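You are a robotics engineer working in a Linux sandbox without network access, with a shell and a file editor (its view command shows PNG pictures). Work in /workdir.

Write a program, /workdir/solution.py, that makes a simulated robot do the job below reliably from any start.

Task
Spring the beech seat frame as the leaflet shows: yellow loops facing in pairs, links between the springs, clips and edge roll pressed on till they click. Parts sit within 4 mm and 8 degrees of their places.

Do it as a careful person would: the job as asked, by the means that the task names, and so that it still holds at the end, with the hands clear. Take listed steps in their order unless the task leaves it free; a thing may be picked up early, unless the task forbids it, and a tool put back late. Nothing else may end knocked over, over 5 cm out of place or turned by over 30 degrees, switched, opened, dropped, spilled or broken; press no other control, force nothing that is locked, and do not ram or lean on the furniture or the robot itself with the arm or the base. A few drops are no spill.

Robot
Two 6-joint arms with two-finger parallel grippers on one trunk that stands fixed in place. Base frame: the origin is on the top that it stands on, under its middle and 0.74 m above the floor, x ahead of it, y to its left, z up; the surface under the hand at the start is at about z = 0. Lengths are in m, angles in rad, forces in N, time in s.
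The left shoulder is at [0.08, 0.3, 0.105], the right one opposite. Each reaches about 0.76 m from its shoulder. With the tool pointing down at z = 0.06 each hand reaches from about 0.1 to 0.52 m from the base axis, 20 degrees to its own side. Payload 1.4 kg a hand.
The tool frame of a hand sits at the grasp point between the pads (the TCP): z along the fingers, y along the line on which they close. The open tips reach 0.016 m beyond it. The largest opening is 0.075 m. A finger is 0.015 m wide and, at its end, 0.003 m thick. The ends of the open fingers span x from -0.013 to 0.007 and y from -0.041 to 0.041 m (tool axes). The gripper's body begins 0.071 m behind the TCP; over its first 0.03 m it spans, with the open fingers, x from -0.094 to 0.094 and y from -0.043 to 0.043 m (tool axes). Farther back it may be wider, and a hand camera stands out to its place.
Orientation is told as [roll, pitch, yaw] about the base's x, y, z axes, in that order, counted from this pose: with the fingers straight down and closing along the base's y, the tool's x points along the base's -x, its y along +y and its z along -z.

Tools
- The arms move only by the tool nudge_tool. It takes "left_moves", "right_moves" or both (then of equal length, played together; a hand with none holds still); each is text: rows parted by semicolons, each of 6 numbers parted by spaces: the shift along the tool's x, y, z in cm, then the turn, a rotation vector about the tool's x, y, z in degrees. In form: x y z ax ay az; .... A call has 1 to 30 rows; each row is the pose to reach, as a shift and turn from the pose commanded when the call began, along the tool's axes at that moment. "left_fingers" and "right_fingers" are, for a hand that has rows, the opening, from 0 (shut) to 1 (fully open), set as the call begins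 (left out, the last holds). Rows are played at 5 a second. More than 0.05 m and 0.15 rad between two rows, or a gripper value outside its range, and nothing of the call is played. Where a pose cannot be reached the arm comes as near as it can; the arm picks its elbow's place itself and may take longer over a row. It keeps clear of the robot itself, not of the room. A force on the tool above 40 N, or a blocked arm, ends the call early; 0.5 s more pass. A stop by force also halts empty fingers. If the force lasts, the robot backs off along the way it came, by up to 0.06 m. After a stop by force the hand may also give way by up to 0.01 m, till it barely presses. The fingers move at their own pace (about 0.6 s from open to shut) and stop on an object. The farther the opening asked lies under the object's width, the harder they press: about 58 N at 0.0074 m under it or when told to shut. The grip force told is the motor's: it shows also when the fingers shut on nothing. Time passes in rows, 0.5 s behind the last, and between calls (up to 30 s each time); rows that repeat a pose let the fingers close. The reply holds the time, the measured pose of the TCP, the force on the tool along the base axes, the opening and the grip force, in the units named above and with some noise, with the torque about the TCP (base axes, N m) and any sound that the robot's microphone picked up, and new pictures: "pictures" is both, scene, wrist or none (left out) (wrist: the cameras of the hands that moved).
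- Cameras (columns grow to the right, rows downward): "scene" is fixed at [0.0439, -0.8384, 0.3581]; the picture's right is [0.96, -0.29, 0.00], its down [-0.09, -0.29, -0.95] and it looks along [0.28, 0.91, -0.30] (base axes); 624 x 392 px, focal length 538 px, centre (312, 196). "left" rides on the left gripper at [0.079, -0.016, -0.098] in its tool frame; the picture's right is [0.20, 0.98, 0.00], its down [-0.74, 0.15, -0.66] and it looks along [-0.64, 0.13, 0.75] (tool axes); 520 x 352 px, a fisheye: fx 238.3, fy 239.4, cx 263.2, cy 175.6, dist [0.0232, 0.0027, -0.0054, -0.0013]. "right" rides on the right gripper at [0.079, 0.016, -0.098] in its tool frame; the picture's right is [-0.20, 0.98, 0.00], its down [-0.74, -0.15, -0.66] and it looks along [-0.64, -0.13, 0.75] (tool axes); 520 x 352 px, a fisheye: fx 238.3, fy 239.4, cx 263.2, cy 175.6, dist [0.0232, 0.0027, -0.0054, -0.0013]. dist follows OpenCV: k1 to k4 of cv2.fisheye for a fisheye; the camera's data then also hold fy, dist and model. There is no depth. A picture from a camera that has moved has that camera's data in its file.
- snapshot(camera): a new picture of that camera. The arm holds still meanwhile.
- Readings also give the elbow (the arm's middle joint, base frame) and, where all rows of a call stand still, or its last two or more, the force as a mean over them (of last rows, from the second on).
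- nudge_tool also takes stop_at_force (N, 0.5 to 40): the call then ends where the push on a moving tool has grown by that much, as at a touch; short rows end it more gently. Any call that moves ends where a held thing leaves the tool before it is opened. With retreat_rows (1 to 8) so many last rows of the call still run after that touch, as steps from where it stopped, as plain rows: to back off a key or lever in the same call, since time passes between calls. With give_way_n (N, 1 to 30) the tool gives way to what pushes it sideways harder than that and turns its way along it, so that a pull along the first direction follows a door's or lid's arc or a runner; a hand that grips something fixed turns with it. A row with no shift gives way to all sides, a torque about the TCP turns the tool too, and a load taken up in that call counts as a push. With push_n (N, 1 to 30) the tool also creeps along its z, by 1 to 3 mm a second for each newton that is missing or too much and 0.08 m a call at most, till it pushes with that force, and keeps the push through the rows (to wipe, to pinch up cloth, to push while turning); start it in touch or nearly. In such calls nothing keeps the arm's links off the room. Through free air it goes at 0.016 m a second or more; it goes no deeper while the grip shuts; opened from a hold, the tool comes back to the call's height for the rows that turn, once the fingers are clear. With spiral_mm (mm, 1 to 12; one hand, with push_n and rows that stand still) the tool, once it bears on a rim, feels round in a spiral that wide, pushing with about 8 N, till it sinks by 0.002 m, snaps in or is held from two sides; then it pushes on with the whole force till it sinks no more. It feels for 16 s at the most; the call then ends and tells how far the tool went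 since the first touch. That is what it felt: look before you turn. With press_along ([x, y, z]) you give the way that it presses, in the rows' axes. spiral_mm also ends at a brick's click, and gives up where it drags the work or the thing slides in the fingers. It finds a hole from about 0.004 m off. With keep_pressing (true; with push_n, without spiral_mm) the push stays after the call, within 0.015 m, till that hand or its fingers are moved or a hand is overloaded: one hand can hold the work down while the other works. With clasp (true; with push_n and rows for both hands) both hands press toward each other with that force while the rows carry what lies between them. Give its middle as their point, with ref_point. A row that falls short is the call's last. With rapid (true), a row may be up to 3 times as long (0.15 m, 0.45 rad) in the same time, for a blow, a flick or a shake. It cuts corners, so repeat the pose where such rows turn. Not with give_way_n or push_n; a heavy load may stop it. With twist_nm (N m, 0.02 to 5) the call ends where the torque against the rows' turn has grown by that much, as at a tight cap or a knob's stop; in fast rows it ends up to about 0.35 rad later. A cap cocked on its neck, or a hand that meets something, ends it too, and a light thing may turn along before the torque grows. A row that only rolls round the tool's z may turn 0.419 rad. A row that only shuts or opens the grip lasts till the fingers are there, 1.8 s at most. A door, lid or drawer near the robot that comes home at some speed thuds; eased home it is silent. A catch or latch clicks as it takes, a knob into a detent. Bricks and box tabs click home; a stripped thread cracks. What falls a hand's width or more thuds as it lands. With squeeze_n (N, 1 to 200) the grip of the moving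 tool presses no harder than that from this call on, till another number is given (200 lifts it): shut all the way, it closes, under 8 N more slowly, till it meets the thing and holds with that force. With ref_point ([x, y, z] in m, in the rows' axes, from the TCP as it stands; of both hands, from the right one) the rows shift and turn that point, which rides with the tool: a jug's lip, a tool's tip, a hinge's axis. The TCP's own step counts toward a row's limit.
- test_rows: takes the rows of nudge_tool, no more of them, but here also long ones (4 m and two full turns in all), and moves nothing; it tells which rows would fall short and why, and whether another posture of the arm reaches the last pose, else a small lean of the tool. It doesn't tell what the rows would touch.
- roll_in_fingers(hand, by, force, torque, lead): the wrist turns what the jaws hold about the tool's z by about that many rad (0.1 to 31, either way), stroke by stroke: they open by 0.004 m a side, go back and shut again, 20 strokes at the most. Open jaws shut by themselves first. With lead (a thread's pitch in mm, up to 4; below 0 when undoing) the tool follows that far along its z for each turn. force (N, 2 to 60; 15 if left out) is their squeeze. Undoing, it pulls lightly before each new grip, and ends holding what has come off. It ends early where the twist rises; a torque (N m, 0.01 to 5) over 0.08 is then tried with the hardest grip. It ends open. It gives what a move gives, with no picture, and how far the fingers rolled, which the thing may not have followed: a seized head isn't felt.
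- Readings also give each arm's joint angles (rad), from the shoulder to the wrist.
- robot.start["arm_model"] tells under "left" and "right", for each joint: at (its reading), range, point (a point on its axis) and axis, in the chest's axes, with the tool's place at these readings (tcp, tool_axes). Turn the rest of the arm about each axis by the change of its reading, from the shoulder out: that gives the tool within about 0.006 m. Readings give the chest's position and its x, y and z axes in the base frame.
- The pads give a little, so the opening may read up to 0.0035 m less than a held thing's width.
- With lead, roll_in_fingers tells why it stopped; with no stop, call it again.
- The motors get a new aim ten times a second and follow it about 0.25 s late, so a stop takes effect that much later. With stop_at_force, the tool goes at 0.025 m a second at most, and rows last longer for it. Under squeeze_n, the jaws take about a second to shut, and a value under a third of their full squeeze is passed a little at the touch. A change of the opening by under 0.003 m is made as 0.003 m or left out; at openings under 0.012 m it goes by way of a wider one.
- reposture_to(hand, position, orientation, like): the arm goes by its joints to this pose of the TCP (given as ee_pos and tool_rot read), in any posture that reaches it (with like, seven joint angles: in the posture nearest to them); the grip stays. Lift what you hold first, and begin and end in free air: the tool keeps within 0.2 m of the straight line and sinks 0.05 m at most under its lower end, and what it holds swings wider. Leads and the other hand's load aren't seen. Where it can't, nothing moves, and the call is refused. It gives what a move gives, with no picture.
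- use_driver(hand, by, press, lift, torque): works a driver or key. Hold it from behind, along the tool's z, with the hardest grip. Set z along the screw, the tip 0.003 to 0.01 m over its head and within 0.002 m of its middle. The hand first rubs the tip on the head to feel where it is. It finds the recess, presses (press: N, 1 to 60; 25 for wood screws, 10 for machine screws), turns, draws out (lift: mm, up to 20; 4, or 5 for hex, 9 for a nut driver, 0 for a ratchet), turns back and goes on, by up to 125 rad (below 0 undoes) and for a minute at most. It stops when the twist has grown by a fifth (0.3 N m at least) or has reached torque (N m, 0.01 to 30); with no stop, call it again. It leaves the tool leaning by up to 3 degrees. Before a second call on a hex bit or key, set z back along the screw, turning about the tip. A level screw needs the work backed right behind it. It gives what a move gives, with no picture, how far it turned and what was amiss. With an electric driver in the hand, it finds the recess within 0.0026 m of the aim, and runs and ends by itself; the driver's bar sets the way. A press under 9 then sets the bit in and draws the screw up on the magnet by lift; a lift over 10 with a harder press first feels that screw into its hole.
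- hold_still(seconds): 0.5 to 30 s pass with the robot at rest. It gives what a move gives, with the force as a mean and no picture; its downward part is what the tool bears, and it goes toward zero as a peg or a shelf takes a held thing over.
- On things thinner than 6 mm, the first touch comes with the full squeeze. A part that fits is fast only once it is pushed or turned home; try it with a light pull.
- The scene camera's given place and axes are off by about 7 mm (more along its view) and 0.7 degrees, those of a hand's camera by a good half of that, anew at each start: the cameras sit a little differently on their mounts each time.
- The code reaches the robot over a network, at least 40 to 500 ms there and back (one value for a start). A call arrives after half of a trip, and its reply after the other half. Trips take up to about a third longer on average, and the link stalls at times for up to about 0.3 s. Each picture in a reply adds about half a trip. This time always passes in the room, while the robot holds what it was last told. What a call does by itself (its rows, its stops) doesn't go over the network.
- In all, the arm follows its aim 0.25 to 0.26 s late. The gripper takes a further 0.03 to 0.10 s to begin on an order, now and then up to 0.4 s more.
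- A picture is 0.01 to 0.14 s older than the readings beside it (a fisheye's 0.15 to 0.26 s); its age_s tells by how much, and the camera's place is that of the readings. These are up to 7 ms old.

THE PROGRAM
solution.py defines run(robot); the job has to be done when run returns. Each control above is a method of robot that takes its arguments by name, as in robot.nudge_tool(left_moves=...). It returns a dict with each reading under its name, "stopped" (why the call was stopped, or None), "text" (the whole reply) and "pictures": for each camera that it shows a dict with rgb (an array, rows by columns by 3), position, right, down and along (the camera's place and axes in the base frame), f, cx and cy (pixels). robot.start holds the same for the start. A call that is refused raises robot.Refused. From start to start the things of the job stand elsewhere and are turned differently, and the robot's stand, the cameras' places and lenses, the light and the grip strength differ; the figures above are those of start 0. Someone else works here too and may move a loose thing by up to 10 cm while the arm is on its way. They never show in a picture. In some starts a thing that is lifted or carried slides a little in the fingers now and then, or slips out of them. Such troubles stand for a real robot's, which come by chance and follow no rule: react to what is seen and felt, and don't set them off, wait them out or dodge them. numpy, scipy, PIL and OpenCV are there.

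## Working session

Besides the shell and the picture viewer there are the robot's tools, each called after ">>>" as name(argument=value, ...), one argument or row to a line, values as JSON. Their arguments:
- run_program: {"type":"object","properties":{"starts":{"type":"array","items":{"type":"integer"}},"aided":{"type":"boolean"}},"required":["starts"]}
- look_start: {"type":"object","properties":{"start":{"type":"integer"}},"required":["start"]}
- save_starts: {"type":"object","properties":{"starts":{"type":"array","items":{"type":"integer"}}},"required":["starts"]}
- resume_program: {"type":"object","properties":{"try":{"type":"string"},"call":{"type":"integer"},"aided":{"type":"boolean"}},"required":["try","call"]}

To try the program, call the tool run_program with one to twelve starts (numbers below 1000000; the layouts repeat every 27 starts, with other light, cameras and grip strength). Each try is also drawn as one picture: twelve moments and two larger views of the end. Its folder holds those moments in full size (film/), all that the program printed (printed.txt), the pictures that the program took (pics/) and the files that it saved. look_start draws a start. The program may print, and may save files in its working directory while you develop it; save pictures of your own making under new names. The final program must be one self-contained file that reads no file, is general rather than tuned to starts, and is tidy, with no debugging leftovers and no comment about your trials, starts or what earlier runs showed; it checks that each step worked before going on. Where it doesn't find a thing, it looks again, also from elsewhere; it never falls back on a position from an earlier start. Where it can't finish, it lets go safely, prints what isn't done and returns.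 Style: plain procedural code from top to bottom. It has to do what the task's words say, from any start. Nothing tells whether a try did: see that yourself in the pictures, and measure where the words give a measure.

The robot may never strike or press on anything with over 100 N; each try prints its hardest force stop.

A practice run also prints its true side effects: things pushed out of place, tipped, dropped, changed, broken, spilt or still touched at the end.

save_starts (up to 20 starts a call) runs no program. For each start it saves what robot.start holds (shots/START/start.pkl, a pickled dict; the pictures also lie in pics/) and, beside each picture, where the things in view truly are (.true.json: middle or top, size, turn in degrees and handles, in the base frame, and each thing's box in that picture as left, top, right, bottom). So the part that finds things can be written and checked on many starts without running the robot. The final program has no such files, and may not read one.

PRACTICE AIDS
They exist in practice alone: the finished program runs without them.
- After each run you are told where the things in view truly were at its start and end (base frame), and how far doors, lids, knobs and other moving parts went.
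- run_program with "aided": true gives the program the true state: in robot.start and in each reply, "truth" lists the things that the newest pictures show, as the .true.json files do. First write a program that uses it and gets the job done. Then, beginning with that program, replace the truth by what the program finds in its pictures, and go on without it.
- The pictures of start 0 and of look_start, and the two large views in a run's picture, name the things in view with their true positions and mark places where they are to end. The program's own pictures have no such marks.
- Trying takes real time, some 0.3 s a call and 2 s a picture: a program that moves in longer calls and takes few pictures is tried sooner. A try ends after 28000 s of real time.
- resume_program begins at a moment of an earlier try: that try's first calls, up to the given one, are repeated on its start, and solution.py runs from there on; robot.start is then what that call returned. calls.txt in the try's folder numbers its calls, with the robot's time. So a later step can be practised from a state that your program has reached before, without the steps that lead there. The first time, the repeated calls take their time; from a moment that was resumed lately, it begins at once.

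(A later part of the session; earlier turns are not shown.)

```bash
cd /workdir && for s in 0 1 3 4 8 9 12 26; do echo "--- $s"; awk '/LOST clip/{f=1} f{print} /===== link/{if(f) exit}' runs/032_start$s/log.txt | grep -E "LOST|FALLEN|=====|FAIL|STUCK|NOT|BLOCK|track clip" | head -9 | sed -E 's/ +/ /g' | cut -c1-130; done; diff tmp/src_v7/e_plan.py tmp/src_v8/e_plan.py | head -60
```

```text
--- 0
[127] LOST clip [ 0.3152 -0.2393 0.0683] 0.0
[137] FALLEN clip 0.84 0.87 [ 0.3644 -0.2509 0.012 ] [ 0. 0. -1.] 2.92
[137] ===== clip right cost 0.1 True width 0.016 lean 5 at [ 0. -0.] [ 0.309 -0.293 3.132] [-0.093 0.1103] 
[155] ===== link right cost 2.4 True width 0.018 lean 35 at [-0. 0.] [ 0.42 -0.166 1.365] [0.062 0. ] 
--- 1
[161] LOST clip [ 0.2165 -0.0627 0.0775] 0.0
[174] FALLEN clip 0.88 0.85 [ 0.2161 -0.0657 0.034 ] [0. 0. 1.] 0.22
[174] ===== clip left cost 0.0 True width 0.016 lean -0 at [ 0. -0.] [ 0.216 -0.066 0.22 ] [-0.093 -0.1103] 
[179] track clip 0.92 48 1
[200] ===== link right cost 2.5 False width 0.018 lean 5 at [ 0. -0.] [ 0.445 -0.203 -2.122] [-0.062 0. ] 
--- 3
[178] LOST clip [ 0.1997 -0.4224 0.0666] 0.0
[188] FALLEN clip 0.86 0.54 [ 0.1939 -0.4268 0.0279] [0. 1. 0.] 2.74
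[194] FALLEN clip 0.78 0.87 [ 0.1982 -0.4212 0.02 ] [0. 0. 1.] 2.8
[194] ===== clip right cost 0.3 True width 0.016 lean -10 at [-0. 0.] [ 0.215 -0.378 -0.373] [-0.093 -0.1103] 
[218] ===== link right cost 0.7 True width 0.018 lean 20 at [-0. 0.] [ 0.356 -0.304 -0.428] [-0.062 0. ] 
--- 4
[154] LOST clip [ 0.2634 -0.2653 0.0765] 0.0
[164] FALLEN clip 0.87 0.9 [ 0.2634 -0.267 0.034 ] [0. 0. 1.] 0.34
[164] ===== clip right cost 0.1 True width 0.016 lean 5 at [ 0. -0.] [ 0.275 -0.311 -2.806] [-0.093 -0.1103] 
[188] ===== link right cost 2.7 False width 0.018 lean -5 at [-0. 0.] [ 0.41 -0.24 -0.947] [0.062 0. ] 
--- 8
[178] LOST clip [ 0.2751 -0.3022 0.0656] 0.0
[192] FALLEN clip 0.7 0.56 [ 0.2241 -0.2797 0.034 ] [0. 0. 1.] 0.34
[192] ===== clip right cost 0.6 True width 0.016 lean -10 at [ 0. -0.] [ 0.228 -0.384 2.68 ] [-0.093 -0.1103] 
[216] ===== link right cost 0.7 True width 0.018 lean 20 at [-0. 0.] [ 0.402 -0.29 1.181] [-0.062 0. ] 
--- 9
[135] LOST clip [ 0.2762 -0.4793 0.0677] 0.0
[146] FALLEN clip 0.63 0.91 [ 0.1931 -0.4092 0.0079] [0. 1. 0.] 1.67
[146] ===== clip right cost 0.0 True width 0.016 lean -0 at [ 0. -0.] [ 0.256 -0.518 2.672] [-0.093 0.1103] 
[164] ===== link right cost 0.4 True width 0.018 lean 15 at [-0. 0.] [ 0.4 -0.635 -1.389] [0.062 0. ] 
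--- 12
[152] LOST clip [ 0.215 -0.1529 0.0746] 0.0
[165] FALLEN clip 0.86 0.82 [ 0.2357 -0.11 0.032 ] [ 0. 0. -1.] 2.58
[165] ===== clip left cost 0.4 True width 0.016 lean 15 at [-0. 0.] [ 0.287 -0.134 -0.496] [-0.093 0.1103] 
[191] ===== link left cost 1.3 True width 0.018 lean 25 at [-0. 0.] [ 0.386 -0.149 -1.112] [-0.062 0. ] 
--- 26
[162] LOST clip [ 0.2533 -0.3382 0.0825] 0.0
[172] FALLEN clip 0.87 0.85 [ 0.2367 -0.3205 0.0279] [0. 1. 0.] -0.17
[172] ===== clip right cost 0.7 True width 0.016 lean -10 at [ 0. -0.] [ 0.27 -0.385 -2.788] [-0.093 -0.1103] 
[198] ===== link right cost 1.1 True width 0.018 lean 25 at [ 0. -0.] [ 0.351 -0.263 1.654] [-0.062 0. ] 
11,12c11,12
< def opening_for(width, play=0.014):
<     return min(width + play, 0.075)
---
> def opening_for(width, spare=0.014):
>     return min(width + spare, 0.075)
17c17
<     levels = np.array([0.0158, 0.012, 0.006, 0, -0.01, -0.025, -0.04])
---
>     levels = np.array([0.0158, 0.012, 0.006, 0, -0.01, -0.018, -0.025, -0.033, -0.04, -0.05])
27c27
<             for lean in np.radians(np.arange(-45, 46, 5)):
---
>             for lean in np.radians(np.arange(-40, 46, 5)):
36,42d35
< def turning_grasps(shape):
<     """Ways to hold a clip or link by its ends from any side, the fingers' ends at its middle, so that it can be rolled upright."""
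<     (place, width, penalty), middle = shape['grips'][1], shift(*shape['pieces'][0].mean(0))
<     return [dict(tool=middle @ place @ turn(2, half) @ turn(1, lean) @ TOOL_DOWN @ shift(-0.0014, 0, -0.0155), width=width,
<                  penalty=penalty + 3) for half in (0, np.pi) for lean in np.radians(np.arange(-180, 180, 5))]
< 
< 
54c47,48
<     return np.concatenate([border(*(np.abs(corners[:, :2]).max(0) + spare) * scale, corners[:, 2].min(), 60) for scale in (1, 0.6, 0.2)])
---
>     size, lowest = np.abs(corners[:, :2]).max(0) + spare, corners[:, 2].min()
>     return np.concatenate([border(*size * scale, lowest, 60) for scale in (1, 0.6, 0.2)])
57,58c51,52
< def relief(things):
<     """Height map of these things and of the robot's trunk."""
---
> def relief(placed):
>     """Height map of these shapes at their poses and of the robot's trunk."""
60c54
<     pieces = [apply(pose, corners) for shape, pose in things for corners in solids(shape)]
---
>     pieces = [apply(pose, corners) for shape, pose in placed for corners in solids(shape)]
102,109d95
< 
< 
< def board_places(lying, heights):
<     """Poses on the bare top of the board, where the hand has room to lean, in which a part could be laid this way."""
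<     spread = np.array([0.055, 0.09, np.pi])
<     poses = np.array([WORLD['board'] @ flat(*place, BOARD_TOP) for place in RANDOM.uniform(-spread, spread, (2000, 3))])
<     under = np.array([height_under(heights, apply(pose, footprint(lying, -0.002))) for pose in poses])
<     return poses[np.abs(under - BOARD_TOP).max(1) < 0.001][:60] @ lying['lie']
```

```bash
cd /workdir && for s in 0 1 3 4 8 9 12 26; do echo "--- $s"; awk '/LOST clip/{f=1} f{print}' runs/031_start$s/log.txt | grep -E "LOST|FALLEN|=====|FAIL|STUCK|NOT|BLOCK|track clip|GRIP" | grep -v -E "True width 0.016|GRIP clip .* 0.01" | head -9 | sed -E 's/ +/ /g' | cut -c1-110; done
```

```text
--- 0
[145] LOST clip [ 0.248 -0.2375 0.0579] 0.0
[159] FALLEN clip 0.57 0.38 [ 0.1931 -0.23 0.012 ] [ 0. 0. -1.] -0.03
[165] FALLEN clip 0.81 0.73 [ 0.2037 -0.2315 0.012 ] [ 0. 0. -1.] 0.0
[165] ===== clip left cost 2.1 True width 0.032 lean 30 at [-0. -0.] [ 0.31 -0.199 -3.14 ] [ 0.093 -0.1103] 
[171] GRIP clip left off [-0.9 0.4 0.8 1.3 -2. -0.7] width 0.0308
[181] ===== clip left cost 1.7 True width 0.032 lean 25 at [-0. -0.] [ 0.255 -0.199 -3.141] [ 0.031 -0.1103] 
[187] GRIP clip left off [ 2.7 -0.2 0.1 1.6 6.6 -4.8] width 0.0308
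[197] ===== clip right cost 1.7 True width 0.032 lean 25 at [-0. -0.] [ 0.255 -0.337 -3.14 ] [0.093 0.1103] 
[204] GRIP clip right off [ 0.2 0.8 -1. -0.5 -0.3 1.7] width 0.0308
--- 1
[161] LOST clip [ 0.3083 -0.192 0.0909] 0.0
[174] FALLEN clip 0.74 0.62 [ 0.2886 -0.1443 0.0279] [0. 1. 0.] 0.01
[174] ===== clip right cost 9.2 False width 0.032 lean -45 at [0. 0.01] [ 0.289 -0.144 0.006] [ 0.093 -0.1103]
[176] track clip 0.45 27 2
[176] GRIP FAILED
[183] FALLEN clip 0.6 0.25 [ 0.3091 -0.664 0.012 ] [ 0. 0. -1.] 1.43
[189] FALLEN clip 0.81 0.68 [ 0.2887 -0.1446 0.0279] [0. 1. 0.] 0.04
[189] ===== clip right cost 9.2 False width 0.032 lean -45 at [0. 0.01] [ 0.289 -0.145 0.031] [ 0.093 -0.1103]
[192] track clip 0.45 27 3
--- 3
[178] LOST clip [ 0.1976 -0.2691 0.0648] 0.0
[190] FALLEN clip 0.57 0.63 [ 0.2512 -0.2437 0.0079] [0. 1. 0.] -0.61
[190] ===== clip right cost 43.8 False width 0.032 lean -75 at [0. 0.01] [ 0.251 -0.244 -0.479] [-0.093 0.1103
[192] track clip 0.77 44 3
[194] GRIP clip right off [ 0.2 -0. -0.1 0. 1.4 0.6] width 0.0311
[210] FALLEN clip 0.91 0.67 [ 0.1969 -0.2669 0.0279] [0. 1. 0.] -0.07
[210] ===== clip right cost 19.3 False width 0.032 lean -80 at [0. 0.01] [ 0.197 -0.267 -0.057] [-0.093 0.1103
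[212] track clip 0.54 28 5
[212] GRIP FAILED
--- 4
[159] LOST clip [ 0.2049 -0.2905 0.0715] 0.0
[205] ===== clip right cost 4.7 False width 0.032 lean -25 at [-0. -0.] [ 0.188 -0.244 0.328] [0.031 0.1103] 
[211] GRIP clip right off [ 0.1 0.6 -0.4 -1.7 0.5 -2.6] width 0.0312
[240] ===== clip right cost 2.5 False width 0.016 lean 5 at [-0. 0.] [ 0.255 -0.269 0.329] [-0.093 0.1103] 
[273] ===== clip left cost 2.1 True width 0.032 lean 30 at [0. 0.] [ 0.242 -0.226 0.329] [-0.031 0.1103] 
[279] GRIP clip left off [ 1.3 -0.1 1.6 -0.7 6.6 2.9] width 0.0308
[283] PLACING FAILED
[283] LOST clip [ 0.2372 -0.2173 0.1055] 0.0
[295] FALLEN clip 0.81 0.86 [ 0.3127 -0.15 0.0079] [0. 1. 0.] 3.1
--- 8
[159] LOST clip [ 0.2418 -0.3457 0.0729] 0.0
[171] FALLEN clip 0.94 0.87 [ 0.267 -0.3172 0.032 ] [ 0. 0. -1.] 2.66
[171] ===== clip right cost 30.8 False width 0.032 lean 0 at [-0. -0.] [ 0.267 -0.317 0. ] [-0.031 0.1103] 
[174] track clip 0.63 33 3
[176] GRIP clip right off [ 0.3 -0. 0.6 2.6 0.6 3.9] width 0.0307
[190] FALLEN clip 0.74 0.72 [ 0.2349 -0.3384 0.032 ] [ 0. 0. -1.] 0.65
[205] ===== clip right cost 7.8 False width 0.032 lean -10 at [-0. -0.] [ 0.198 -0.317 -0.461] [-0.093 0.1103]
[212] GRIP clip right off [ 0.8 0.5 1. -0.1 4.5 2.9] width 0.031
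[240] ===== clip right cost 50.7 False width 0.032 lean 30 at [0. 0.] [ 0.235 -0.338 0. ] [-0.031 0.1103] 
--- 9
[145] LOST clip [ 0.3289 -0.5064 0.0881] 0.0
[157] FALLEN clip 0.78 0.86 [ 0.3822 -0.5501 0.012 ] [ 0. 0. -1.] 2.23
[157] ===== clip right cost 35.6 False width 0.032 lean 0 at [-0. -0.] [ 0.382 -0.55 0. ] [ 0.093 -0.1103] 
[159] track clip 0.92 49 0
[161] GRIP clip right off [-0. 0.5 0.7 0. -1.9 -4.8] width 0.0307
[175] FALLEN clip 0.88 0.91 [ 0.3029 -0.4861 0.032 ] [ 0. 0. -1.] 1.19
[189] ===== clip right cost 36.4 False width 0.032 lean 0 at [0. 0.] [ 0.303 -0.486 0. ] [ 0.093 -0.1103] 
[193] track clip 0.74 39 1
[195] GRIP clip right off [-0. -0.2 -0. 0.4 -1. 0.3] width 0.0309
--- 12
[157] LOST clip [ 0.1744 -0.2365 0.0899] 0.0
[170] FALLEN clip 0.82 0.76 [ 0.1756 -0.2364 0.034 ] [0. 0. 1.] 2.65
[170] ===== clip left cost 2.7 True width 0.032 lean 35 at [-0. -0.] [ 0.176 -0.236 2.647] [-0.031 -0.1103] 
[174] track clip 0.89 55 2
[176] GRIP clip left off [ 2.5 -0.9 2.6 7.7 4.7 0. ] width 0.0307
[202] ===== clip left cost 1.0 True width 0.032 lean 5 at [0. 0.] [ 0.24 -0.108 -0.497] [-0.093 -0.1103] 
[209] GRIP clip left off [ 0.7 -1.2 4.3 7.7 8.2 -2.3] width 0.0308
[230] PLACING FAILED
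[230] LOST clip [ 0.1992 -0.1865 0.0646] 0.0
--- 26
[165] LOST clip [ 0.1728 -0.2699 0.0806] 0.0
[177] FALLEN clip 0.55 0.84 [ 0.1733 -0.2703 0.034 ] [0. 0. 1.] 0.34
[177] ===== clip right cost 6.3 False width 0.032 lean -0 at [0. 0.] [ 0.185 -0.317 0.35 ] [-0.093 0.1103] 
[182] GRIP clip right off [ 0.1 -0. -0.2 -3.8 1. 0.4] width 0.0309
[213] track clip 1.0 52 2
[255] PLACING FAILED
[255] LOST clip [ 0.2042 -0.3613 0.0872] 0.0
[269] FALLEN clip 0.65 0.52 [ 0.2204 -0.3902 0.0279] [0. 1. 0.] -2.86
[276] FALLEN clip 0.73 0.62 [ 0.2213 -0.3907 0.0279] [0. 1. 0.] -2.87
```

```bash
cd /workdir && sed -n '1,400p' src/c_sight.py
```

```text
# ---------------------------------------------------------------- pictures

def ramp(value, low, high):
    return np.clip((value - low) / (high - low), 0, 1)


def colour_classes(rgb):
    """How much each pixel is of each material, judged against the green of the table. Beech may be overexposed."""
    smooth = cv2.GaussianBlur(rgb, (0, 0), 0.7)
    logs, burnt = np.log(smooth + 4), ramp(smooth[..., 0], 230, 250)
    hue = np.dstack([logs[..., 0] - logs[..., 1], logs[..., 2] - logs[..., 1], logs[..., 1]])
    green, usable = np.array([-0.19, -0.17, 4.7]), hue[(hue[..., 2] > 3.6) & (burnt == 0)]
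    table = usable[(usable[:, :2].sum(1) < -0.2) & (usable[:, :2].max(1) < 0.06)]
    for spread in (0.1, 0.06, 0):
        if len(table) > 500:
            green = np.median(table, axis=0)
        table = usable[length(usable[:, :2] - green[:2]) < spread]
    red, blue, light = np.moveaxis(hue - green, -1, 0).astype(np.float32)
    lit = ramp(light, -1.5, -1.1)
    table = ramp(np.hypot(red, blue), 0.2, 0.08) * lit * (1 - burnt)
    lemon = -blue - 1.2 * red
    yellow = ramp(lemon, -0.2, 0.0) * ramp(red, 0.05, 0.2) * ramp(light + 2.5 * np.maximum(lemon, 0), -0.3, 0.0)
    scarlet = ramp(red + 0.5 * blue, 0.45, 0.75)
    sky = ramp(blue - red, 0.03, 0.18) * ramp(blue, 0.08, 0.2) * lit
    steel = cv2.GaussianBlur(np.where(yellow > 0.5, 0.3, np.maximum(blue, -0.2) - 0.16 * light), (0, 0), 0.8)
    streak = cv2.morphologyEx(steel, cv2.MORPH_TOPHAT, cv2.getStructuringElement(cv2.MORPH_ELLIPSE, (15, 15)))
    white = ramp(red - blue + 0.15 * light, 0.42, 0.17) * ramp(red + blue, 0.1, 0.22) * (1 - sky) * ramp(light, -1.1, -0.7)
    wood = np.maximum(ramp(red - blue, 0.15, 0.4) * (1 - yellow) * lit, burnt * ramp(blue, 0.14, 0.04)) * (1 - scarlet)
    return dict(table=table, yellow=yellow, red=scarlet, blue=sky, dark=ramp(light, -0.05, -0.5), wood=wood, white=white,
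                wire=ramp(streak, 0.02, 0.08) * ramp(light - 2 * yellow, 0.3, 0), streak=cv2.GaussianBlur(streak, (0, 0), 1),
                hole=ramp(light, 0.2, -0.5))


def camera_pose(picture):
    pose = shift(*picture['position'])
    u, _, vt = np.linalg.svd(np.array([picture['right'], picture['down'], picture['along']]).T)
    pose[:3, :3] = u @ vt
    return pose


def make_view(picture, camera):
    colours = {name: share.astype(np.float16) for name, share in colour_classes(picture['rgb'].astype(np.float32)).items()}
    return dict(camera=camera, rgb=picture['rgb'], colours=colours, dist=np.array(picture['dist']),
                focal=np.array([picture['f'], picture['fy']]), centre=np.array([picture['cx'], picture['cy']]))


def project(view, points):
    local = (points - view['camera'][:3, 3]) @ view['camera'][:3, :3]
    radius = np.maximum(np.hypot(local[..., 0], local[..., 1]), 1e-9)
    angle = np.arctan2(radius, local[..., 2])
    square = np.minimum(angle, 1.25) ** 2
    bent = angle * (1 + square * np.polyval(view['dist'][::-1], square))
    return local[..., :2] * (bent / radius)[..., None] * view['focal'] + view['centre']


def sample(image, pixels):
    pixels = pixels.astype(np.float32)
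    return cv2.remap(image.astype(np.float32), pixels[..., 0], pixels[..., 1], cv2.INTER_LINEAR)


# ---------------------------------------------------------------- outlines

def rim(view, corners, spacing=2.5):
    """Points along the silhouette of a convex piece, and their tangents."""
    rays = unit(corners - view['camera'][:3, 3])
    ahead = unit(rays.mean(0))
    across = unit(np.cross(view['camera'][:3, 1], ahead))
    plane = np.c_[rays @ across, rays @ np.cross(ahead, across)] / np.maximum(rays @ ahead, 0.01)[:, None]
    order = cv2.convexHull(plane.astype(np.float32), returnPoints=False)[:, 0]
    order = np.r_[order, order[0]]
    arc = np.r_[0, np.cumsum(length(np.diff(rays[order], axis=0)))]
    count = max(8, int(arc[-1] * view['focal'][0] / spacing))
    stops = (np.arange(count) + 0.5) * arc[-1] / count
    leg = np.searchsorted(arc, stops) - 1
    tangents = corners[order[leg + 1]] - corners[order[leg]]
    share = (stops - arc[leg]) / (arc[leg + 1] - arc[leg])
    return corners[order[leg]] + tangents * share[:, None], unit(tangents)


def paint(mask, view, shape, pose):
    """Mark the pixels that a shape covers."""
    for corners in shape.get('pieces', ()):
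        loop = project(view, rim(view, apply(pose, corners), 2.0)[0])
        cv2.fillPoly(mask, [np.round(loop * 16).astype(np.int32)], 1, shift=4)
    if 'line' in shape:
        line = apply(pose, shape['line'])
        thick = int(2 * WIRE * view['focal'][0] / length(line - view['camera'][:3, 3]).min() + 1)
        cv2.polylines(mask, [np.round(project(view, line) * 16).astype(np.int32)], False, 1, min(thick, 30), shift=4)
    return mask


def blank(view):
    return np.zeros(view['rgb'].shape[:2], np.uint8)


def blind_spot(view, tool, width):
    """Pixels outside the lens's circle or taken up by the hand."""
    rows, columns = np.indices(view['rgb'].shape[:2])
    mask = (np.hypot(columns - view['centre'][0], rows - view['centre'][1]) > 1.07 * view['focal'][0]).astype(np.uint8)
    return paint(paint(mask, view, GRIPPER_BODY, tool), view, finger_shape(width), tool)


def clear_pixels(view, covers=()):
    """Where neither the lens's rim, the hand, nor one of the given things is in the way."""
    mask = view['blind'].copy()
    for shape, pose in covers:
        paint(mask, view, shape, pose)
    return 1 - cv2.dilate(mask, np.ones((5, 5), np.uint8))


def edge_model(view, shape, pose, clear, reach):
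    """Visible edge points of a shape: place, pixel, outward normal and material. Holes are left out while the search is wide."""
    groups = []
    if 'line' in shape:
        line = apply(pose, shape['line'])
        groups.append(((line, unit(np.gradient(line, axis=0))), 'streak'))
    groups += [(rim(view, apply(pose, corners)), shape['colour']) for corners in shape.get('pieces', ())]
    groups += [(rim(view, apply(pose, corners), 1.8), colour) for corners, colour in shape.get('details', ())
               if colour != 'hole' or reach <= 4]
    points = np.concatenate([edge[0] for edge, _ in groups])
    tangents = np.concatenate([edge[1] for edge, _ in groups])
    colours = np.concatenate([[colour] * len(edge[0]) for edge, colour in groups])
    pixels = project(view, points)
    along = unit(project(view, points + 1e-5 * tangents) - pixels)
    normals = np.c_[along[:, 1], -along[:, 0]]
    keep = sample(clear, pixels[None])[0] > 0.9
    if len(shape.get('pieces', ())) > 1:
        own = paint(blank(view), view, shape, pose)
        keep &= (sample(own, (pixels + 1.7 * normals)[None])[0] < 0.3) | (colours != shape['colour'])
    return points[keep], pixels[keep], normals[keep], colours[keep]


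def find_edges(view, pixels, normals, colours, reach, clear):
    """Offset along each normal to where the material ends, or to the middle of a wire, and how plain that is."""
    steps = np.arange(-reach - 2, reach + 2.1, 0.5)
    probes = pixels[:, None] + normals[:, None] * steps[:, None]
    profile = sample(view['rgb'], probes)
    material = np.zeros(probes.shape[:2], np.float32)
    for colour in set(colours):
        material[colours == colour] = sample(view['colours'][colour], probes[colours == colour])
    slope = length(profile[:, 5:-3] - profile[:, 3:-5])
    drop = np.clip(material[:, :-8] - material[:, 8:], 0, 1)
    wire = colours == 'streak'
    slope[wire], drop[wire] = 200 * material[wire, 4:-4], ramp(material[wire, 4:-4], 0.03, 0.12)
    drop *= sample(clear, probes)[:, 4:-4]
    steps = steps[4:-4]
    peaks = (slope[:, 1:-1] >= slope[:, :-2]) & (slope[:, 1:-1] >= slope[:, 2:])
    plain = (np.minimum(slope / 15, 1) * drop)[:, 1:-1] * peaks
    best = np.argmax(plain * np.sqrt(slope[:, 1:-1]) / (1 + (steps[1:-1] / reach) ** 2), axis=1)
    rows = np.arange(len(best))
    before, at, after = (slope[rows, best + k] for k in range(3))
    offset = steps[best + 1] + 0.25 * np.clip((after - before) / np.maximum(2 * at - before - after, 1e-3), -1, 1)
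    return offset, ramp(plain[rows, best], 0.12, 0.4)


def fit(views, shape, guess, spread, covers=(), reaches=(9, 6, 4, 3, 2, 2), about=None):
    """Refine a pose on the shape's edges.

    spread holds the guess's uncertainty (three shifts, three turns) in the axes of the pose 'about'.
    Returns the pose, how many edge points were expected and seen, their ratio, and the covariance in those axes.
    """
    about = guess if about is None else about
    local, spread = inv(about) @ guess, np.array(spread)
    clears = [clear_pixels(view, covers) for view in views]
    nudges = [from_vector(1e-5 * row) for row in np.eye(6)]
    change = np.zeros(6)
    for reach in reaches:
        base = about @ from_vector(change)
        slopes, offsets, weights = [], [], []
        for view, clear in zip(views, clears):
            points, pixels, normals, colours = edge_model(view, shape, base @ local, clear, reach)
            if len(points) < 3:
                continue
            offset, weight = find_edges(view, pixels, normals, colours, reach, clear)
            moved = np.array([project(view, apply(base @ nudge @ inv(base), points)) for nudge in nudges])
            slopes.append(np.einsum('knd,nd->nk', moved - pixels, normals) / 1e-5 * spread)
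            offsets.append(offset)
            weights.append(weight)
        if not slopes:
            return dict(pose=guess, expected=0, seen=0, share=0.0, covariance=np.diag(spread ** 2))
        slopes, offsets, weights = (np.concatenate(x) for x in (slopes, offsets, weights))
        step = np.zeros(6)
        for scale in np.geomspace(reach / 1.5, reach / 5, 4):
            weight = weights / (1 + ((offsets - slopes @ step) / scale) ** 2) / max(1.0, reach / 3) ** 2
            information = slopes.T * weight @ slopes + np.eye(6)
            step = np.linalg.solve(information, slopes.T * weight @ offsets - change / spread)
        change = to_vector(from_vector(change) @ from_vector(step * spread))
    seen = np.sum((np.abs(offsets - slopes @ step) < 1.0) & (weights > 0.3))
    return dict(pose=about @ from_vector(change) @ local, expected=len(offsets), seen=seen, share=seen / len(offsets),
                covariance=np.linalg.inv(information) * np.outer(spread, spread))


# ---------------------------------------------------------------- searching

CELL, MAP_CORNER = 0.003, np.array([-0.1, -0.81])
MAP_POINTS = MAP_CORNER + CELL * np.stack(np.meshgrid(np.arange(300), np.arange(540)), axis=-1)
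RANDOM = np.random.default_rng(0)


def evidence(view, colour):
    """1 where a colour shows, -1 where another does, 0 where the picture tells nothing."""
    return (2 * view['colours'][colour].astype(np.float32) - 1) * (1 - view['blind'])


def overhead(view, colour, height):
    """The evidence for a colour on a level plane, as a map."""
    return sample(evidence(view, colour), project(view, np.dstack([MAP_POINTS, np.full(MAP_POINTS.shape[:2], height)])))


def patches(view, colour, height, area):
    """Middles of the patches of a colour on a level plane that are larger than an area."""
    _, _, stats, middles = cv2.connectedComponentsWithStats((overhead(view, colour, height) > 0).astype(np.uint8))
    return MAP_CORNER + CELL * middles[1:][stats[1:, cv2.CC_STAT_AREA] * CELL ** 2 > area]


def spots(view, shape):
    return patches(view, shape['key'][0], shape['key'][1][2], shape['area'])


def overlap(view, shape, pose):
    """How well a shape's silhouette and the patch of its colour there cover each other, up to 1."""
    own = paint(blank(view), view, shape, pose)
    near = cv2.dilate(own, np.ones((13, 13), np.uint8)) > view['blind']
    shown = view['colours'][shape['colour']][near].astype(float)
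    return np.minimum(shown, own[near]).sum() / (np.maximum(shown, own[near]).sum() + 20)


def best_match(view, shape, spot):
    """The level pose near a spot that agrees best with a shape's marks, and its score up to 1."""
    images = {colour: cv2.GaussianBlur(evidence(view, colour), (0, 0), 0.7) for colour in shape['marks']}
    key, scatter = np.array(shape['key'][1]) * (1, 1, 0), np.array([shape['scatter'], shape['scatter'], 0.2])
    tries = np.c_[spot + scatter[:2] * RANDOM.normal(size=(1500, 2)), RANDOM.uniform(-np.pi, np.pi, 1500)]
    for shrink in (0.5, 0.25, 0.12, 0.06, 0.03):
        heading, scores = np.exp(1j * tries[:, 2:]), 0
        for colour, marks in shape['marks'].items():
            places = (marks - key)[:, :2] @ (1, 1j) * heading + tries[:, :1] + 1j * tries[:, 1:2]
            points = np.dstack([places.real, places.imag, np.broadcast_to(marks[:, 2], places.shape)])
            scores = scores + sample(images[colour], project(view, points)).mean(1) / len(images)
        best = tries[np.argsort(-scores)[:25]]
        tries = np.r_[best, np.repeat(best, 20, axis=0) + shrink * scatter * RANDOM.normal(size=(500, 3))]
    return flat(*best[0]) @ shift(*-key), scores.max()
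```

```bash
cd /workdir && cat src/d_calib.py; sed -n '52,108p' src/g_world.py; cat dev/droptest2.py dev/rec.py dev/env.py
```

```text
# ---------------------------------------------------------------- where the hands truly are

# One Kalman filter holds, for each arm, six joint offsets and the errors of its base and its tool,
# and then the frame's x, y and yaw.
ARM_ERRORS = {'left': slice(0, 18), 'right': slice(18, 36)}
ARM_SPREAD = [0.04] * 6 + [0.012] * 3 + [0.02] * 3 + [0.001] * 3 + [0.005] * 3
BELIEF = dict(mean=np.zeros(39), covariance=np.diag(np.square(ARM_SPREAD * 2 + [1.0] * 3)))
ARMS = {side: dict(sag=np.zeros(6)) for side in SIDES}


def arm_errors(side, mean):
    errors = mean[ARM_ERRORS[side]]
    return errors[:6], shift(*BASE[side]) @ from_vector(errors[6:12]) @ shift(*-BASE[side]), from_vector(errors[12:])


def true_tool(side, q, mean=None):
    """Pose of the TCP at these joint readings."""
    offsets, base, tool = arm_errors(side, BELIEF['mean'] if mean is None else mean)
    return base @ forward(side, q + offsets) @ tool


def joints_for(side, tools):
    """Joint readings at which the TCP truly has these poses."""
    offsets, base, tool = arm_errors(side, BELIEF['mean'])
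    return inverse(side, inv(base) @ tools @ inv(tool)) - offsets


def joint_range(side):
    """The readings between which the joints can move."""
    offsets = BELIEF['mean'][ARM_ERRORS[side]][:6]
    return JOINT_LOW + np.maximum(-offsets - 0.035, 0), JOINT_HIGH - np.maximum(offsets - 0.035, 0)


def margin(side, tools):
    """How far the arm stays from its joint stops and from a stretched elbow at these poses (rad)."""
    q, (low, high) = joints_for(side, tools), joint_range(side)
    return np.minimum(np.minimum(q - low, high - q).min(-1), q[..., 2] - ELBOW_BEND - 0.2)


def frame_pose():
    return flat(*BELIEF['mean'][-3:])


def doubt_frame(metres, radians):
    BELIEF['covariance'][-3:, -3:] += np.diag(np.square([metres, metres, radians]))


def doubt_arm(side):
    BELIEF['covariance'][ARM_ERRORS[side], ARM_ERRORS[side]] += np.diag(np.square(ARM_SPREAD)) * 0.01


def aim(view):
    """Give a view its camera's pose by the present belief."""
    view['tool'] = true_tool(view['side'], view['q'])
    view['camera'] = view['tool'] @ ARMS[view['side']]['mount']
    return view


def learn(view, found):
    """Update the belief from a fit of the frame about the camera; False where it doesn't agree."""
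    side, seen = view['side'], inv(view['camera']) @ found['pose']
    noise = found['covariance'] + np.diag(np.square([0.0005] * 3 + [0.002] * 3))
    prior, covariance = BELIEF['mean'], BELIEF['covariance']
    mean = prior
    for _ in range(3):
        misses = np.array([to_vector(seen @ inv(flat(*m[-3:])) @ true_tool(side, view['q'], m) @ ARMS[side]['mount'])
                           for m in np.r_[[mean], mean + 1e-5 * np.eye(39)]])
        slopes = (misses[1:] - misses[0]).T / 1e-5
        surprise, weights = slopes @ (mean - prior) - misses[0], np.linalg.inv(slopes @ covariance @ slopes.T + noise)
        gain = covariance @ slopes.T @ weights
        mean = prior + gain @ surprise
    log('learn', side, 'chi %.1f' % (surprise @ weights @ surprise), 'share %.2f' % found['share'], found['seen'])  # dev
    if surprise @ weights @ surprise > 45:
        return False
    BELIEF.update(mean=mean, covariance=covariance - gain @ slopes @ covariance)
    return True
    """The parts of the same kind on the frame, whose outlines may run into this one's in a picture."""
    return [(other['shape'], where(other)) for other in parts_of(part['shape']) if other is not part and other['rest'] == 'frame']


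def fixtures():
    return [(FRAME, frame_pose())] + [(BOARD, WORLD['board'])] * (WORLD['board'] is not None)


def heights_without(*parts):
    return relief(fixtures() + things(*parts))


def level(pose):
    return flat(*pose[:2, 3], yaw_of(pose))


def lying_like(pose, former):
    """The place and heading of one pose with the height and attitude of another."""
    return level(pose) @ inv(level(former)) @ former


def apart(a, b):
    return length(a[:2, 3] - b[:2, 3])


def find_mount(side, picture):
    """Where the camera sits on the hand, from the open fingers in its picture."""
    nominal = inv(read_pose(SESSION['reply'], side)) @ camera_pose(picture)
    view = make_view(picture, nominal)
    view['blind'] = blank(view)
    view['blind'][245:] = 1
    found = fit([view], finger_shape(ARMS[side]['width']), np.eye(4), [0.004] * 6, reaches=(16, *WIDE), about=nominal)
    log('mount', side, round(found['share'], 2), to_vector(found['pose']) * 1e3)  # dev
    ARMS[side].update(nominal=nominal, mount=inv(found['pose']) @ nominal)


def fit_frame(view, guess, reaches=WIDE):
    return fit([view], FRAME, guess, [0.012] * 3 + [0.04] * 3, things(), reaches, about=view['camera'])


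def worth(found):
    return found['seen'] * found['share'] ** 2


def hunt_frame(view):
    """Fits of the frame wherever this view shows something like it, either way round."""
    matches = [best_match(view, FRAME, spot) for spot in spots(view, FRAME)]
    return [fit_frame(view, pose @ flip) for pose, score in matches if score > 0.15 for flip in (np.eye(4), flat(0, -0.02, np.pi))]


def sight_frame(view):
    """The frame's pose as this view shows it, or None. The arm's errors are learnt from it as well."""
    found = max((fit_frame(aim(view), frame_pose(), reaches) for reaches in (NARROW, WIDE)), key=worth)
    if found['share'] < 0.8:
        others = [other for other in hunt_frame(view) if abs(wrap(yaw_of(other['pose']) - BELIEF['mean'][-1])) < 1.0]
        found = max([found] + others, key=worth)
    if found['share'] < 0.63 or found['seen'] < 40:

_lift, _grip, _DROP = lift, grip, dict(armed=None, n={}, rng=None)
def grip(part, side, grasp, skew=0.0):
    ok = _grip(part, side, grasp, skew)
    if _DROP['rng'] is None:
        _DROP['rng'] = np.random.default_rng(int(abs(BELIEF['mean'][-3]) * 1e7))
    if ok and part['shape'] is not FRAME and not part['fallen'] and 'bound' not in part:
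        name = part['shape']['name']
        n = _DROP['n'][name] = _DROP['n'].get(name, 0) + 1
        if n in dict(clip=(2,), link=(1, 2), spring=()).get(name, (1,)):
            _DROP['armed'] = (part, grasp)
    return ok
def lift(side, height=HOVER):
    armed, _DROP['armed'] = _DROP['armed'], None
    ok = _lift(side, height)
    if armed:
        part, grasp = armed
        rng = _DROP['rng']
        move = np.r_[rng.normal(size=2) * 0.003, rng.uniform(0, 0.03)]
        slide(side, shift(*move) @ tool_now(side) @ turn(1, rng.normal() * 0.05) @ turn(0, rng.normal() * 0.05), step=0.01, fade=(0,))
        log('DROPTEST', part['shape']['name'], where(part)[:3, 3])
        set_fingers(side, opening_for(grasp['width']))
        if where(part)[2, 3] <= 0.045:
            _lift(side, 0.02)
        set_fingers(side, 0)
        return False
    return ok
del STEPS[4]
del STEPS[2][1][2:]
def run(robot):
    SESSION['robot'] = robot
    note(robot.start)
    for side in SIDES:
        find_mount(side, robot.start['pictures'][side])
        anchor(side)
    views = survey()
    map_obstacles(views)
    calibrate(views)
    take_stock(views)
    for shape, seats in STEPS:
        print(shape['name'], fill(shape, seats))
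    for side in SIDES:
        park(side)


# ---- dev recorder (never part of the final program)
import pickle as _pk, builtins as _bi, traceback as _tb, copy as _cp
_LOG = open('log.txt', 'w')
DUMP = dict(views=[])
def log(*a):
    with np.printoptions(precision=4, suppress=True, linewidth=200):
        _bi.print('[%d]' % len(_CALLS), *a, file=_LOG, flush=True)
_CALLS = []
def _strip(r):
    r = dict(r)
    r['pictures'] = {c: {k: v for k, v in p.items() if k != 'rgb'} for c, p in r.get('pictures', {}).items()}
    return r
def _state():
    return _cp.deepcopy((BELIEF, ARMS_light(), [{k: v for k, v in dict(p, shape=p['shape']['name']).items() if k not in ('grasps', 'shunned')} for p in PARTS], WORLD['board']))
def ARMS_light(): return {s: {k: v for k, v in a.items() if k != 'held'} for s, a in ARMS.items()}
class _Rec:
    def __init__(s, robot):
        s._r = robot; s.start = robot.start; s.Refused = robot.Refused
    def __getattr__(s, name):
        def call(**kw):
            if name == 'snapshot': DUMP['views'].append((len(_CALLS) + 1, _state()))
            try:
                r = getattr(s._r, name)(**kw)
            except s._r.Refused as e:
                _CALLS.append((name, kw, {'refused': str(e)})); log('REFUSED', name, e); raise
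            _CALLS.append((name, kw, _strip(r)))
            if name != 'snapshot':
                extra = [l for l in r['text'].split('\n') if not l.startswith(('time', 'left_', 'right_', 'chest', 'left joints', 'right joints'))]
                if extra or r.get('stopped'): log('TEXT', extra, r.get('stopped'))
            return r
        return call
_inner_run = run
def run(robot):
    rec = _Rec(robot)
    try:
        _inner_run(rec)
    except Exception:
        log(_tb.format_exc()); _bi.print('CRASH', _tb.format_exc()[-600:])
    finally:
        DUMP['end'] = _state(); DUMP['unknown'] = WORLD['unknown']
        if 'cal' in DUMP: del DUMP['cal']
        _pk.dump((_strip(robot.start), _CALLS, DUMP), open('calls.pkl', 'wb'))
import sys,glob,pickle,os,time
sys.path.insert(0,'/workdir/dev'); sys.path.insert(0,'/workdir/tmp')
for _f in sorted(glob.glob('/workdir/src/*.py')): exec(compile(open(_f).read(),_f,'exec'))
from mont import mont
import runs
np.set_printoptions(precision=2,suppress=True,linewidth=200)
def read_pose(r,side):
    pose=shift(*r[side+'_ee_pos']); pose[:3,:3]=Rotation.from_euler('xyz',r[side+'_tool_rot']).as_matrix(); return pose@TOOL_DOWN
def old(run):
    out={}
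    for n,c,r,l in pickle.load(open(f'/workdir/runs/{run}/log.pkl','rb')):
        if c!='both': out[n]=dict(r['pictures'][c],side=c,reading=l,truth=r.get('truth'))
    return out
def draw(view,items,crop=(0,0,520,352),s=2,edges=True,gamma=1):
    im=(view['rgb'][crop[1]:crop[3],crop[0]:crop[2],::-1]/255)**gamma*255
    im=cv2.resize(im.astype(np.uint8),None,fx=s,fy=s,interpolation=cv2.INTER_CUBIC)
    for it in items:
        shape,pose=it[:2]; clear=clear_pixels(view,it[2] if len(it)>2 else ())
        P,px,n,c=edge_model(view,shape,pose,clear,True)
        if len(P)<3: continue
        o,w=find_edges(view,px,n,c,2,clear)
        for p,oo,ww in zip(px,o,w):
            u,v=np.round((p-crop[:2]+.5)*s-.5).astype(int)
            col=(0,255,0) if ww>0.3 and abs(oo)<0.5 else (0,255,255) if ww>0.3 and abs(oo)<1 else (255,0,255) if ww>0.3 else (0,0,255)
            if 0<=u<im.shape[1]-1 and 0<=v<im.shape[0]-1: im[v:v+1+(s>1.4),u:u+1+(s>1.4)]=col
    return im
def mount_of(p,width=0.075):
    M=inv(read_pose(p['reading'],p['side']))@camera_pose(p); v=make_view(p,M); v['blind']=blank(v); v['blind'][245:]=1
    X=fit([v],finger_shape(width),np.eye(4),[.004]*3+[.004]*3,reaches=(16,12,9,6,4,3,2,2),about=M)['pose']; return inv(X)@M
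def start_pic(st,h): return dict(st['pictures'][h],side=h,reading=st)
def tview(p,M,T=None):
    T=read_pose(p['reading'],p['side']) if T is None else T
    v=make_view(p,T@M); v['tool']=T; v['blind']=blind_spot(v,T,p['reading'][p['side']+'_grip_width']); return v
def shapefit(make,x,items,sig,reaches=(4,3,2,2,2,2),spread=[.004]*3+[.05]*3):
    """items: [view,pose,covers]; x in mm"""
    from scipy.spatial import cKDTree
    x=np.array(x,float); n=len(x)
    def res(v,X,x,E):
        P,px,nn,c=edge_model(v,make(x*1e-3),X,np.ones((352,520),np.uint8),True); i=cKDTree(px).query(E)[1]; return ((E-px[i])*nn[i]).sum(1)
    for reach in reaches:
        N=n+6*len(items); H=np.eye(N)*1e-9; g=np.zeros(N); R=[]
        for k,(v,X,cov) in enumerate(items):
            cl=clear_pixels(v,cov); P,px,nn,c=edge_model(v,make(x*1e-3),X,cl,True); o,w=find_edges(v,px,nn,c,reach,cl); E=(px+nn*o[:,None])[w>0.4]
            sl=slice(n+6*k,n+6*k+6); H[sl,sl]+=np.diag(1/np.array(spread)**2)
            if len(E)<10: continue
            r=res(v,X,x,E); J=np.zeros((len(r),N)); R.append(r)
            for j in range(n): d=np.eye(n)[j]*0.3; J[:,j]=(res(v,X,x+d,E)-res(v,X,x-d,E))/0.6
            for j in range(6): d=np.eye(6)[j]*(3e-4 if j<3 else 5e-3); J[:,n+6*k+j]=(res(v,X@from_vector(d),x,E)-res(v,X@from_vector(-d),x,E))/2/d[j]
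            w=1/(1+(r/(reach/4))**2); H+=J.T*w@J; g-=J.T*w@r
        H[:n,:n]+=np.diag(1/np.array(sig,float)**2); d=np.linalg.solve(H,g); x=x+d[:n]
        for k,it in enumerate(items): it[1]=it[1]@from_vector(d[n+6*k:n+6*k+6])
    print('fit',x,'+-',np.sqrt(np.diag(np.linalg.inv(H))[:n]),'res',np.median(np.abs(np.concatenate(R)))); return x
def recentre(v,X,mid,colour,rad=45):
    c=project(v,apply(X,np.array(mid))); yy,xx=np.indices((352,520))
    for _ in range(4):
        m=(v['colours'][colour]>0.6)&(np.hypot(xx-c[0],yy-c[1])<rad)&(v['blind']==0); c=np.array([xx[m].mean(),yy[m].mean()])
    import cam
    d=v['camera'][:3,:3]@cam.ray_c(dict(f=v['focal'][0],fy=v['focal'][1],cx=v['centre'][0],cy=v['centre'][1],dist=v['dist']),c)
    p=apply(X,np.array(mid)); e=v['camera'][:3,3]; return shift(*(e+d*length(p-e)-p))@X

def log(*a): print(*a)
def setup(st):
    for h in SIDES:
        p=start_pic(st,h); p=p if 'rgb' in p else runs.pic(p)
        ARMS[h]['nominal']=inv(read_pose(st,h))@camera_pose(p); ARMS[h]['mount']=mount_of(p)
def cview(p):
    h=p['side']; v=make_view(p,None); v.update(side=h,q=inverse(h,camera_pose(p)@inv(ARMS[h]['nominal']))); aim(v)
    v['blind']=blind_spot(v,v['tool'],p['reading'][h+'_grip_width']); return v
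SH={S['name']:S for S in(SPRING,CLIP,LINK,ROLL)}
_R={}
def at(run,call):
    """restore the program's state at the snapshot numbered call (as in log.txt) and give its view"""
    if run not in _R: _R[run]=runs.load(run)
    s,C,D=_R[run]; i,(B,A,P,b)=[x for x in D['views'] if x[0]<=call][-1]
    import copy; B,A,P=copy.deepcopy((B,A,P))
    BELIEF.update(B); WORLD.update(board=b,unknown=D['unknown']); PARTS[:]=[dict(p,shape=SH[p['shape']]) for p in P]
    for h in SIDES: ARMS[h].update(A[h])
    side=C[i-1][1]['camera']; p=runs.pic(C[i-1][2]['pictures'][side])
    class R:
        def snapshot(s,camera): return dict(pictures={side:p})
    SESSION['robot']=R(); v=look(side); v['call']=i; return v
def label(im,t): cv2.putText(im,str(t),(5,18),0,0.6,(0,255,255),1); return im
```

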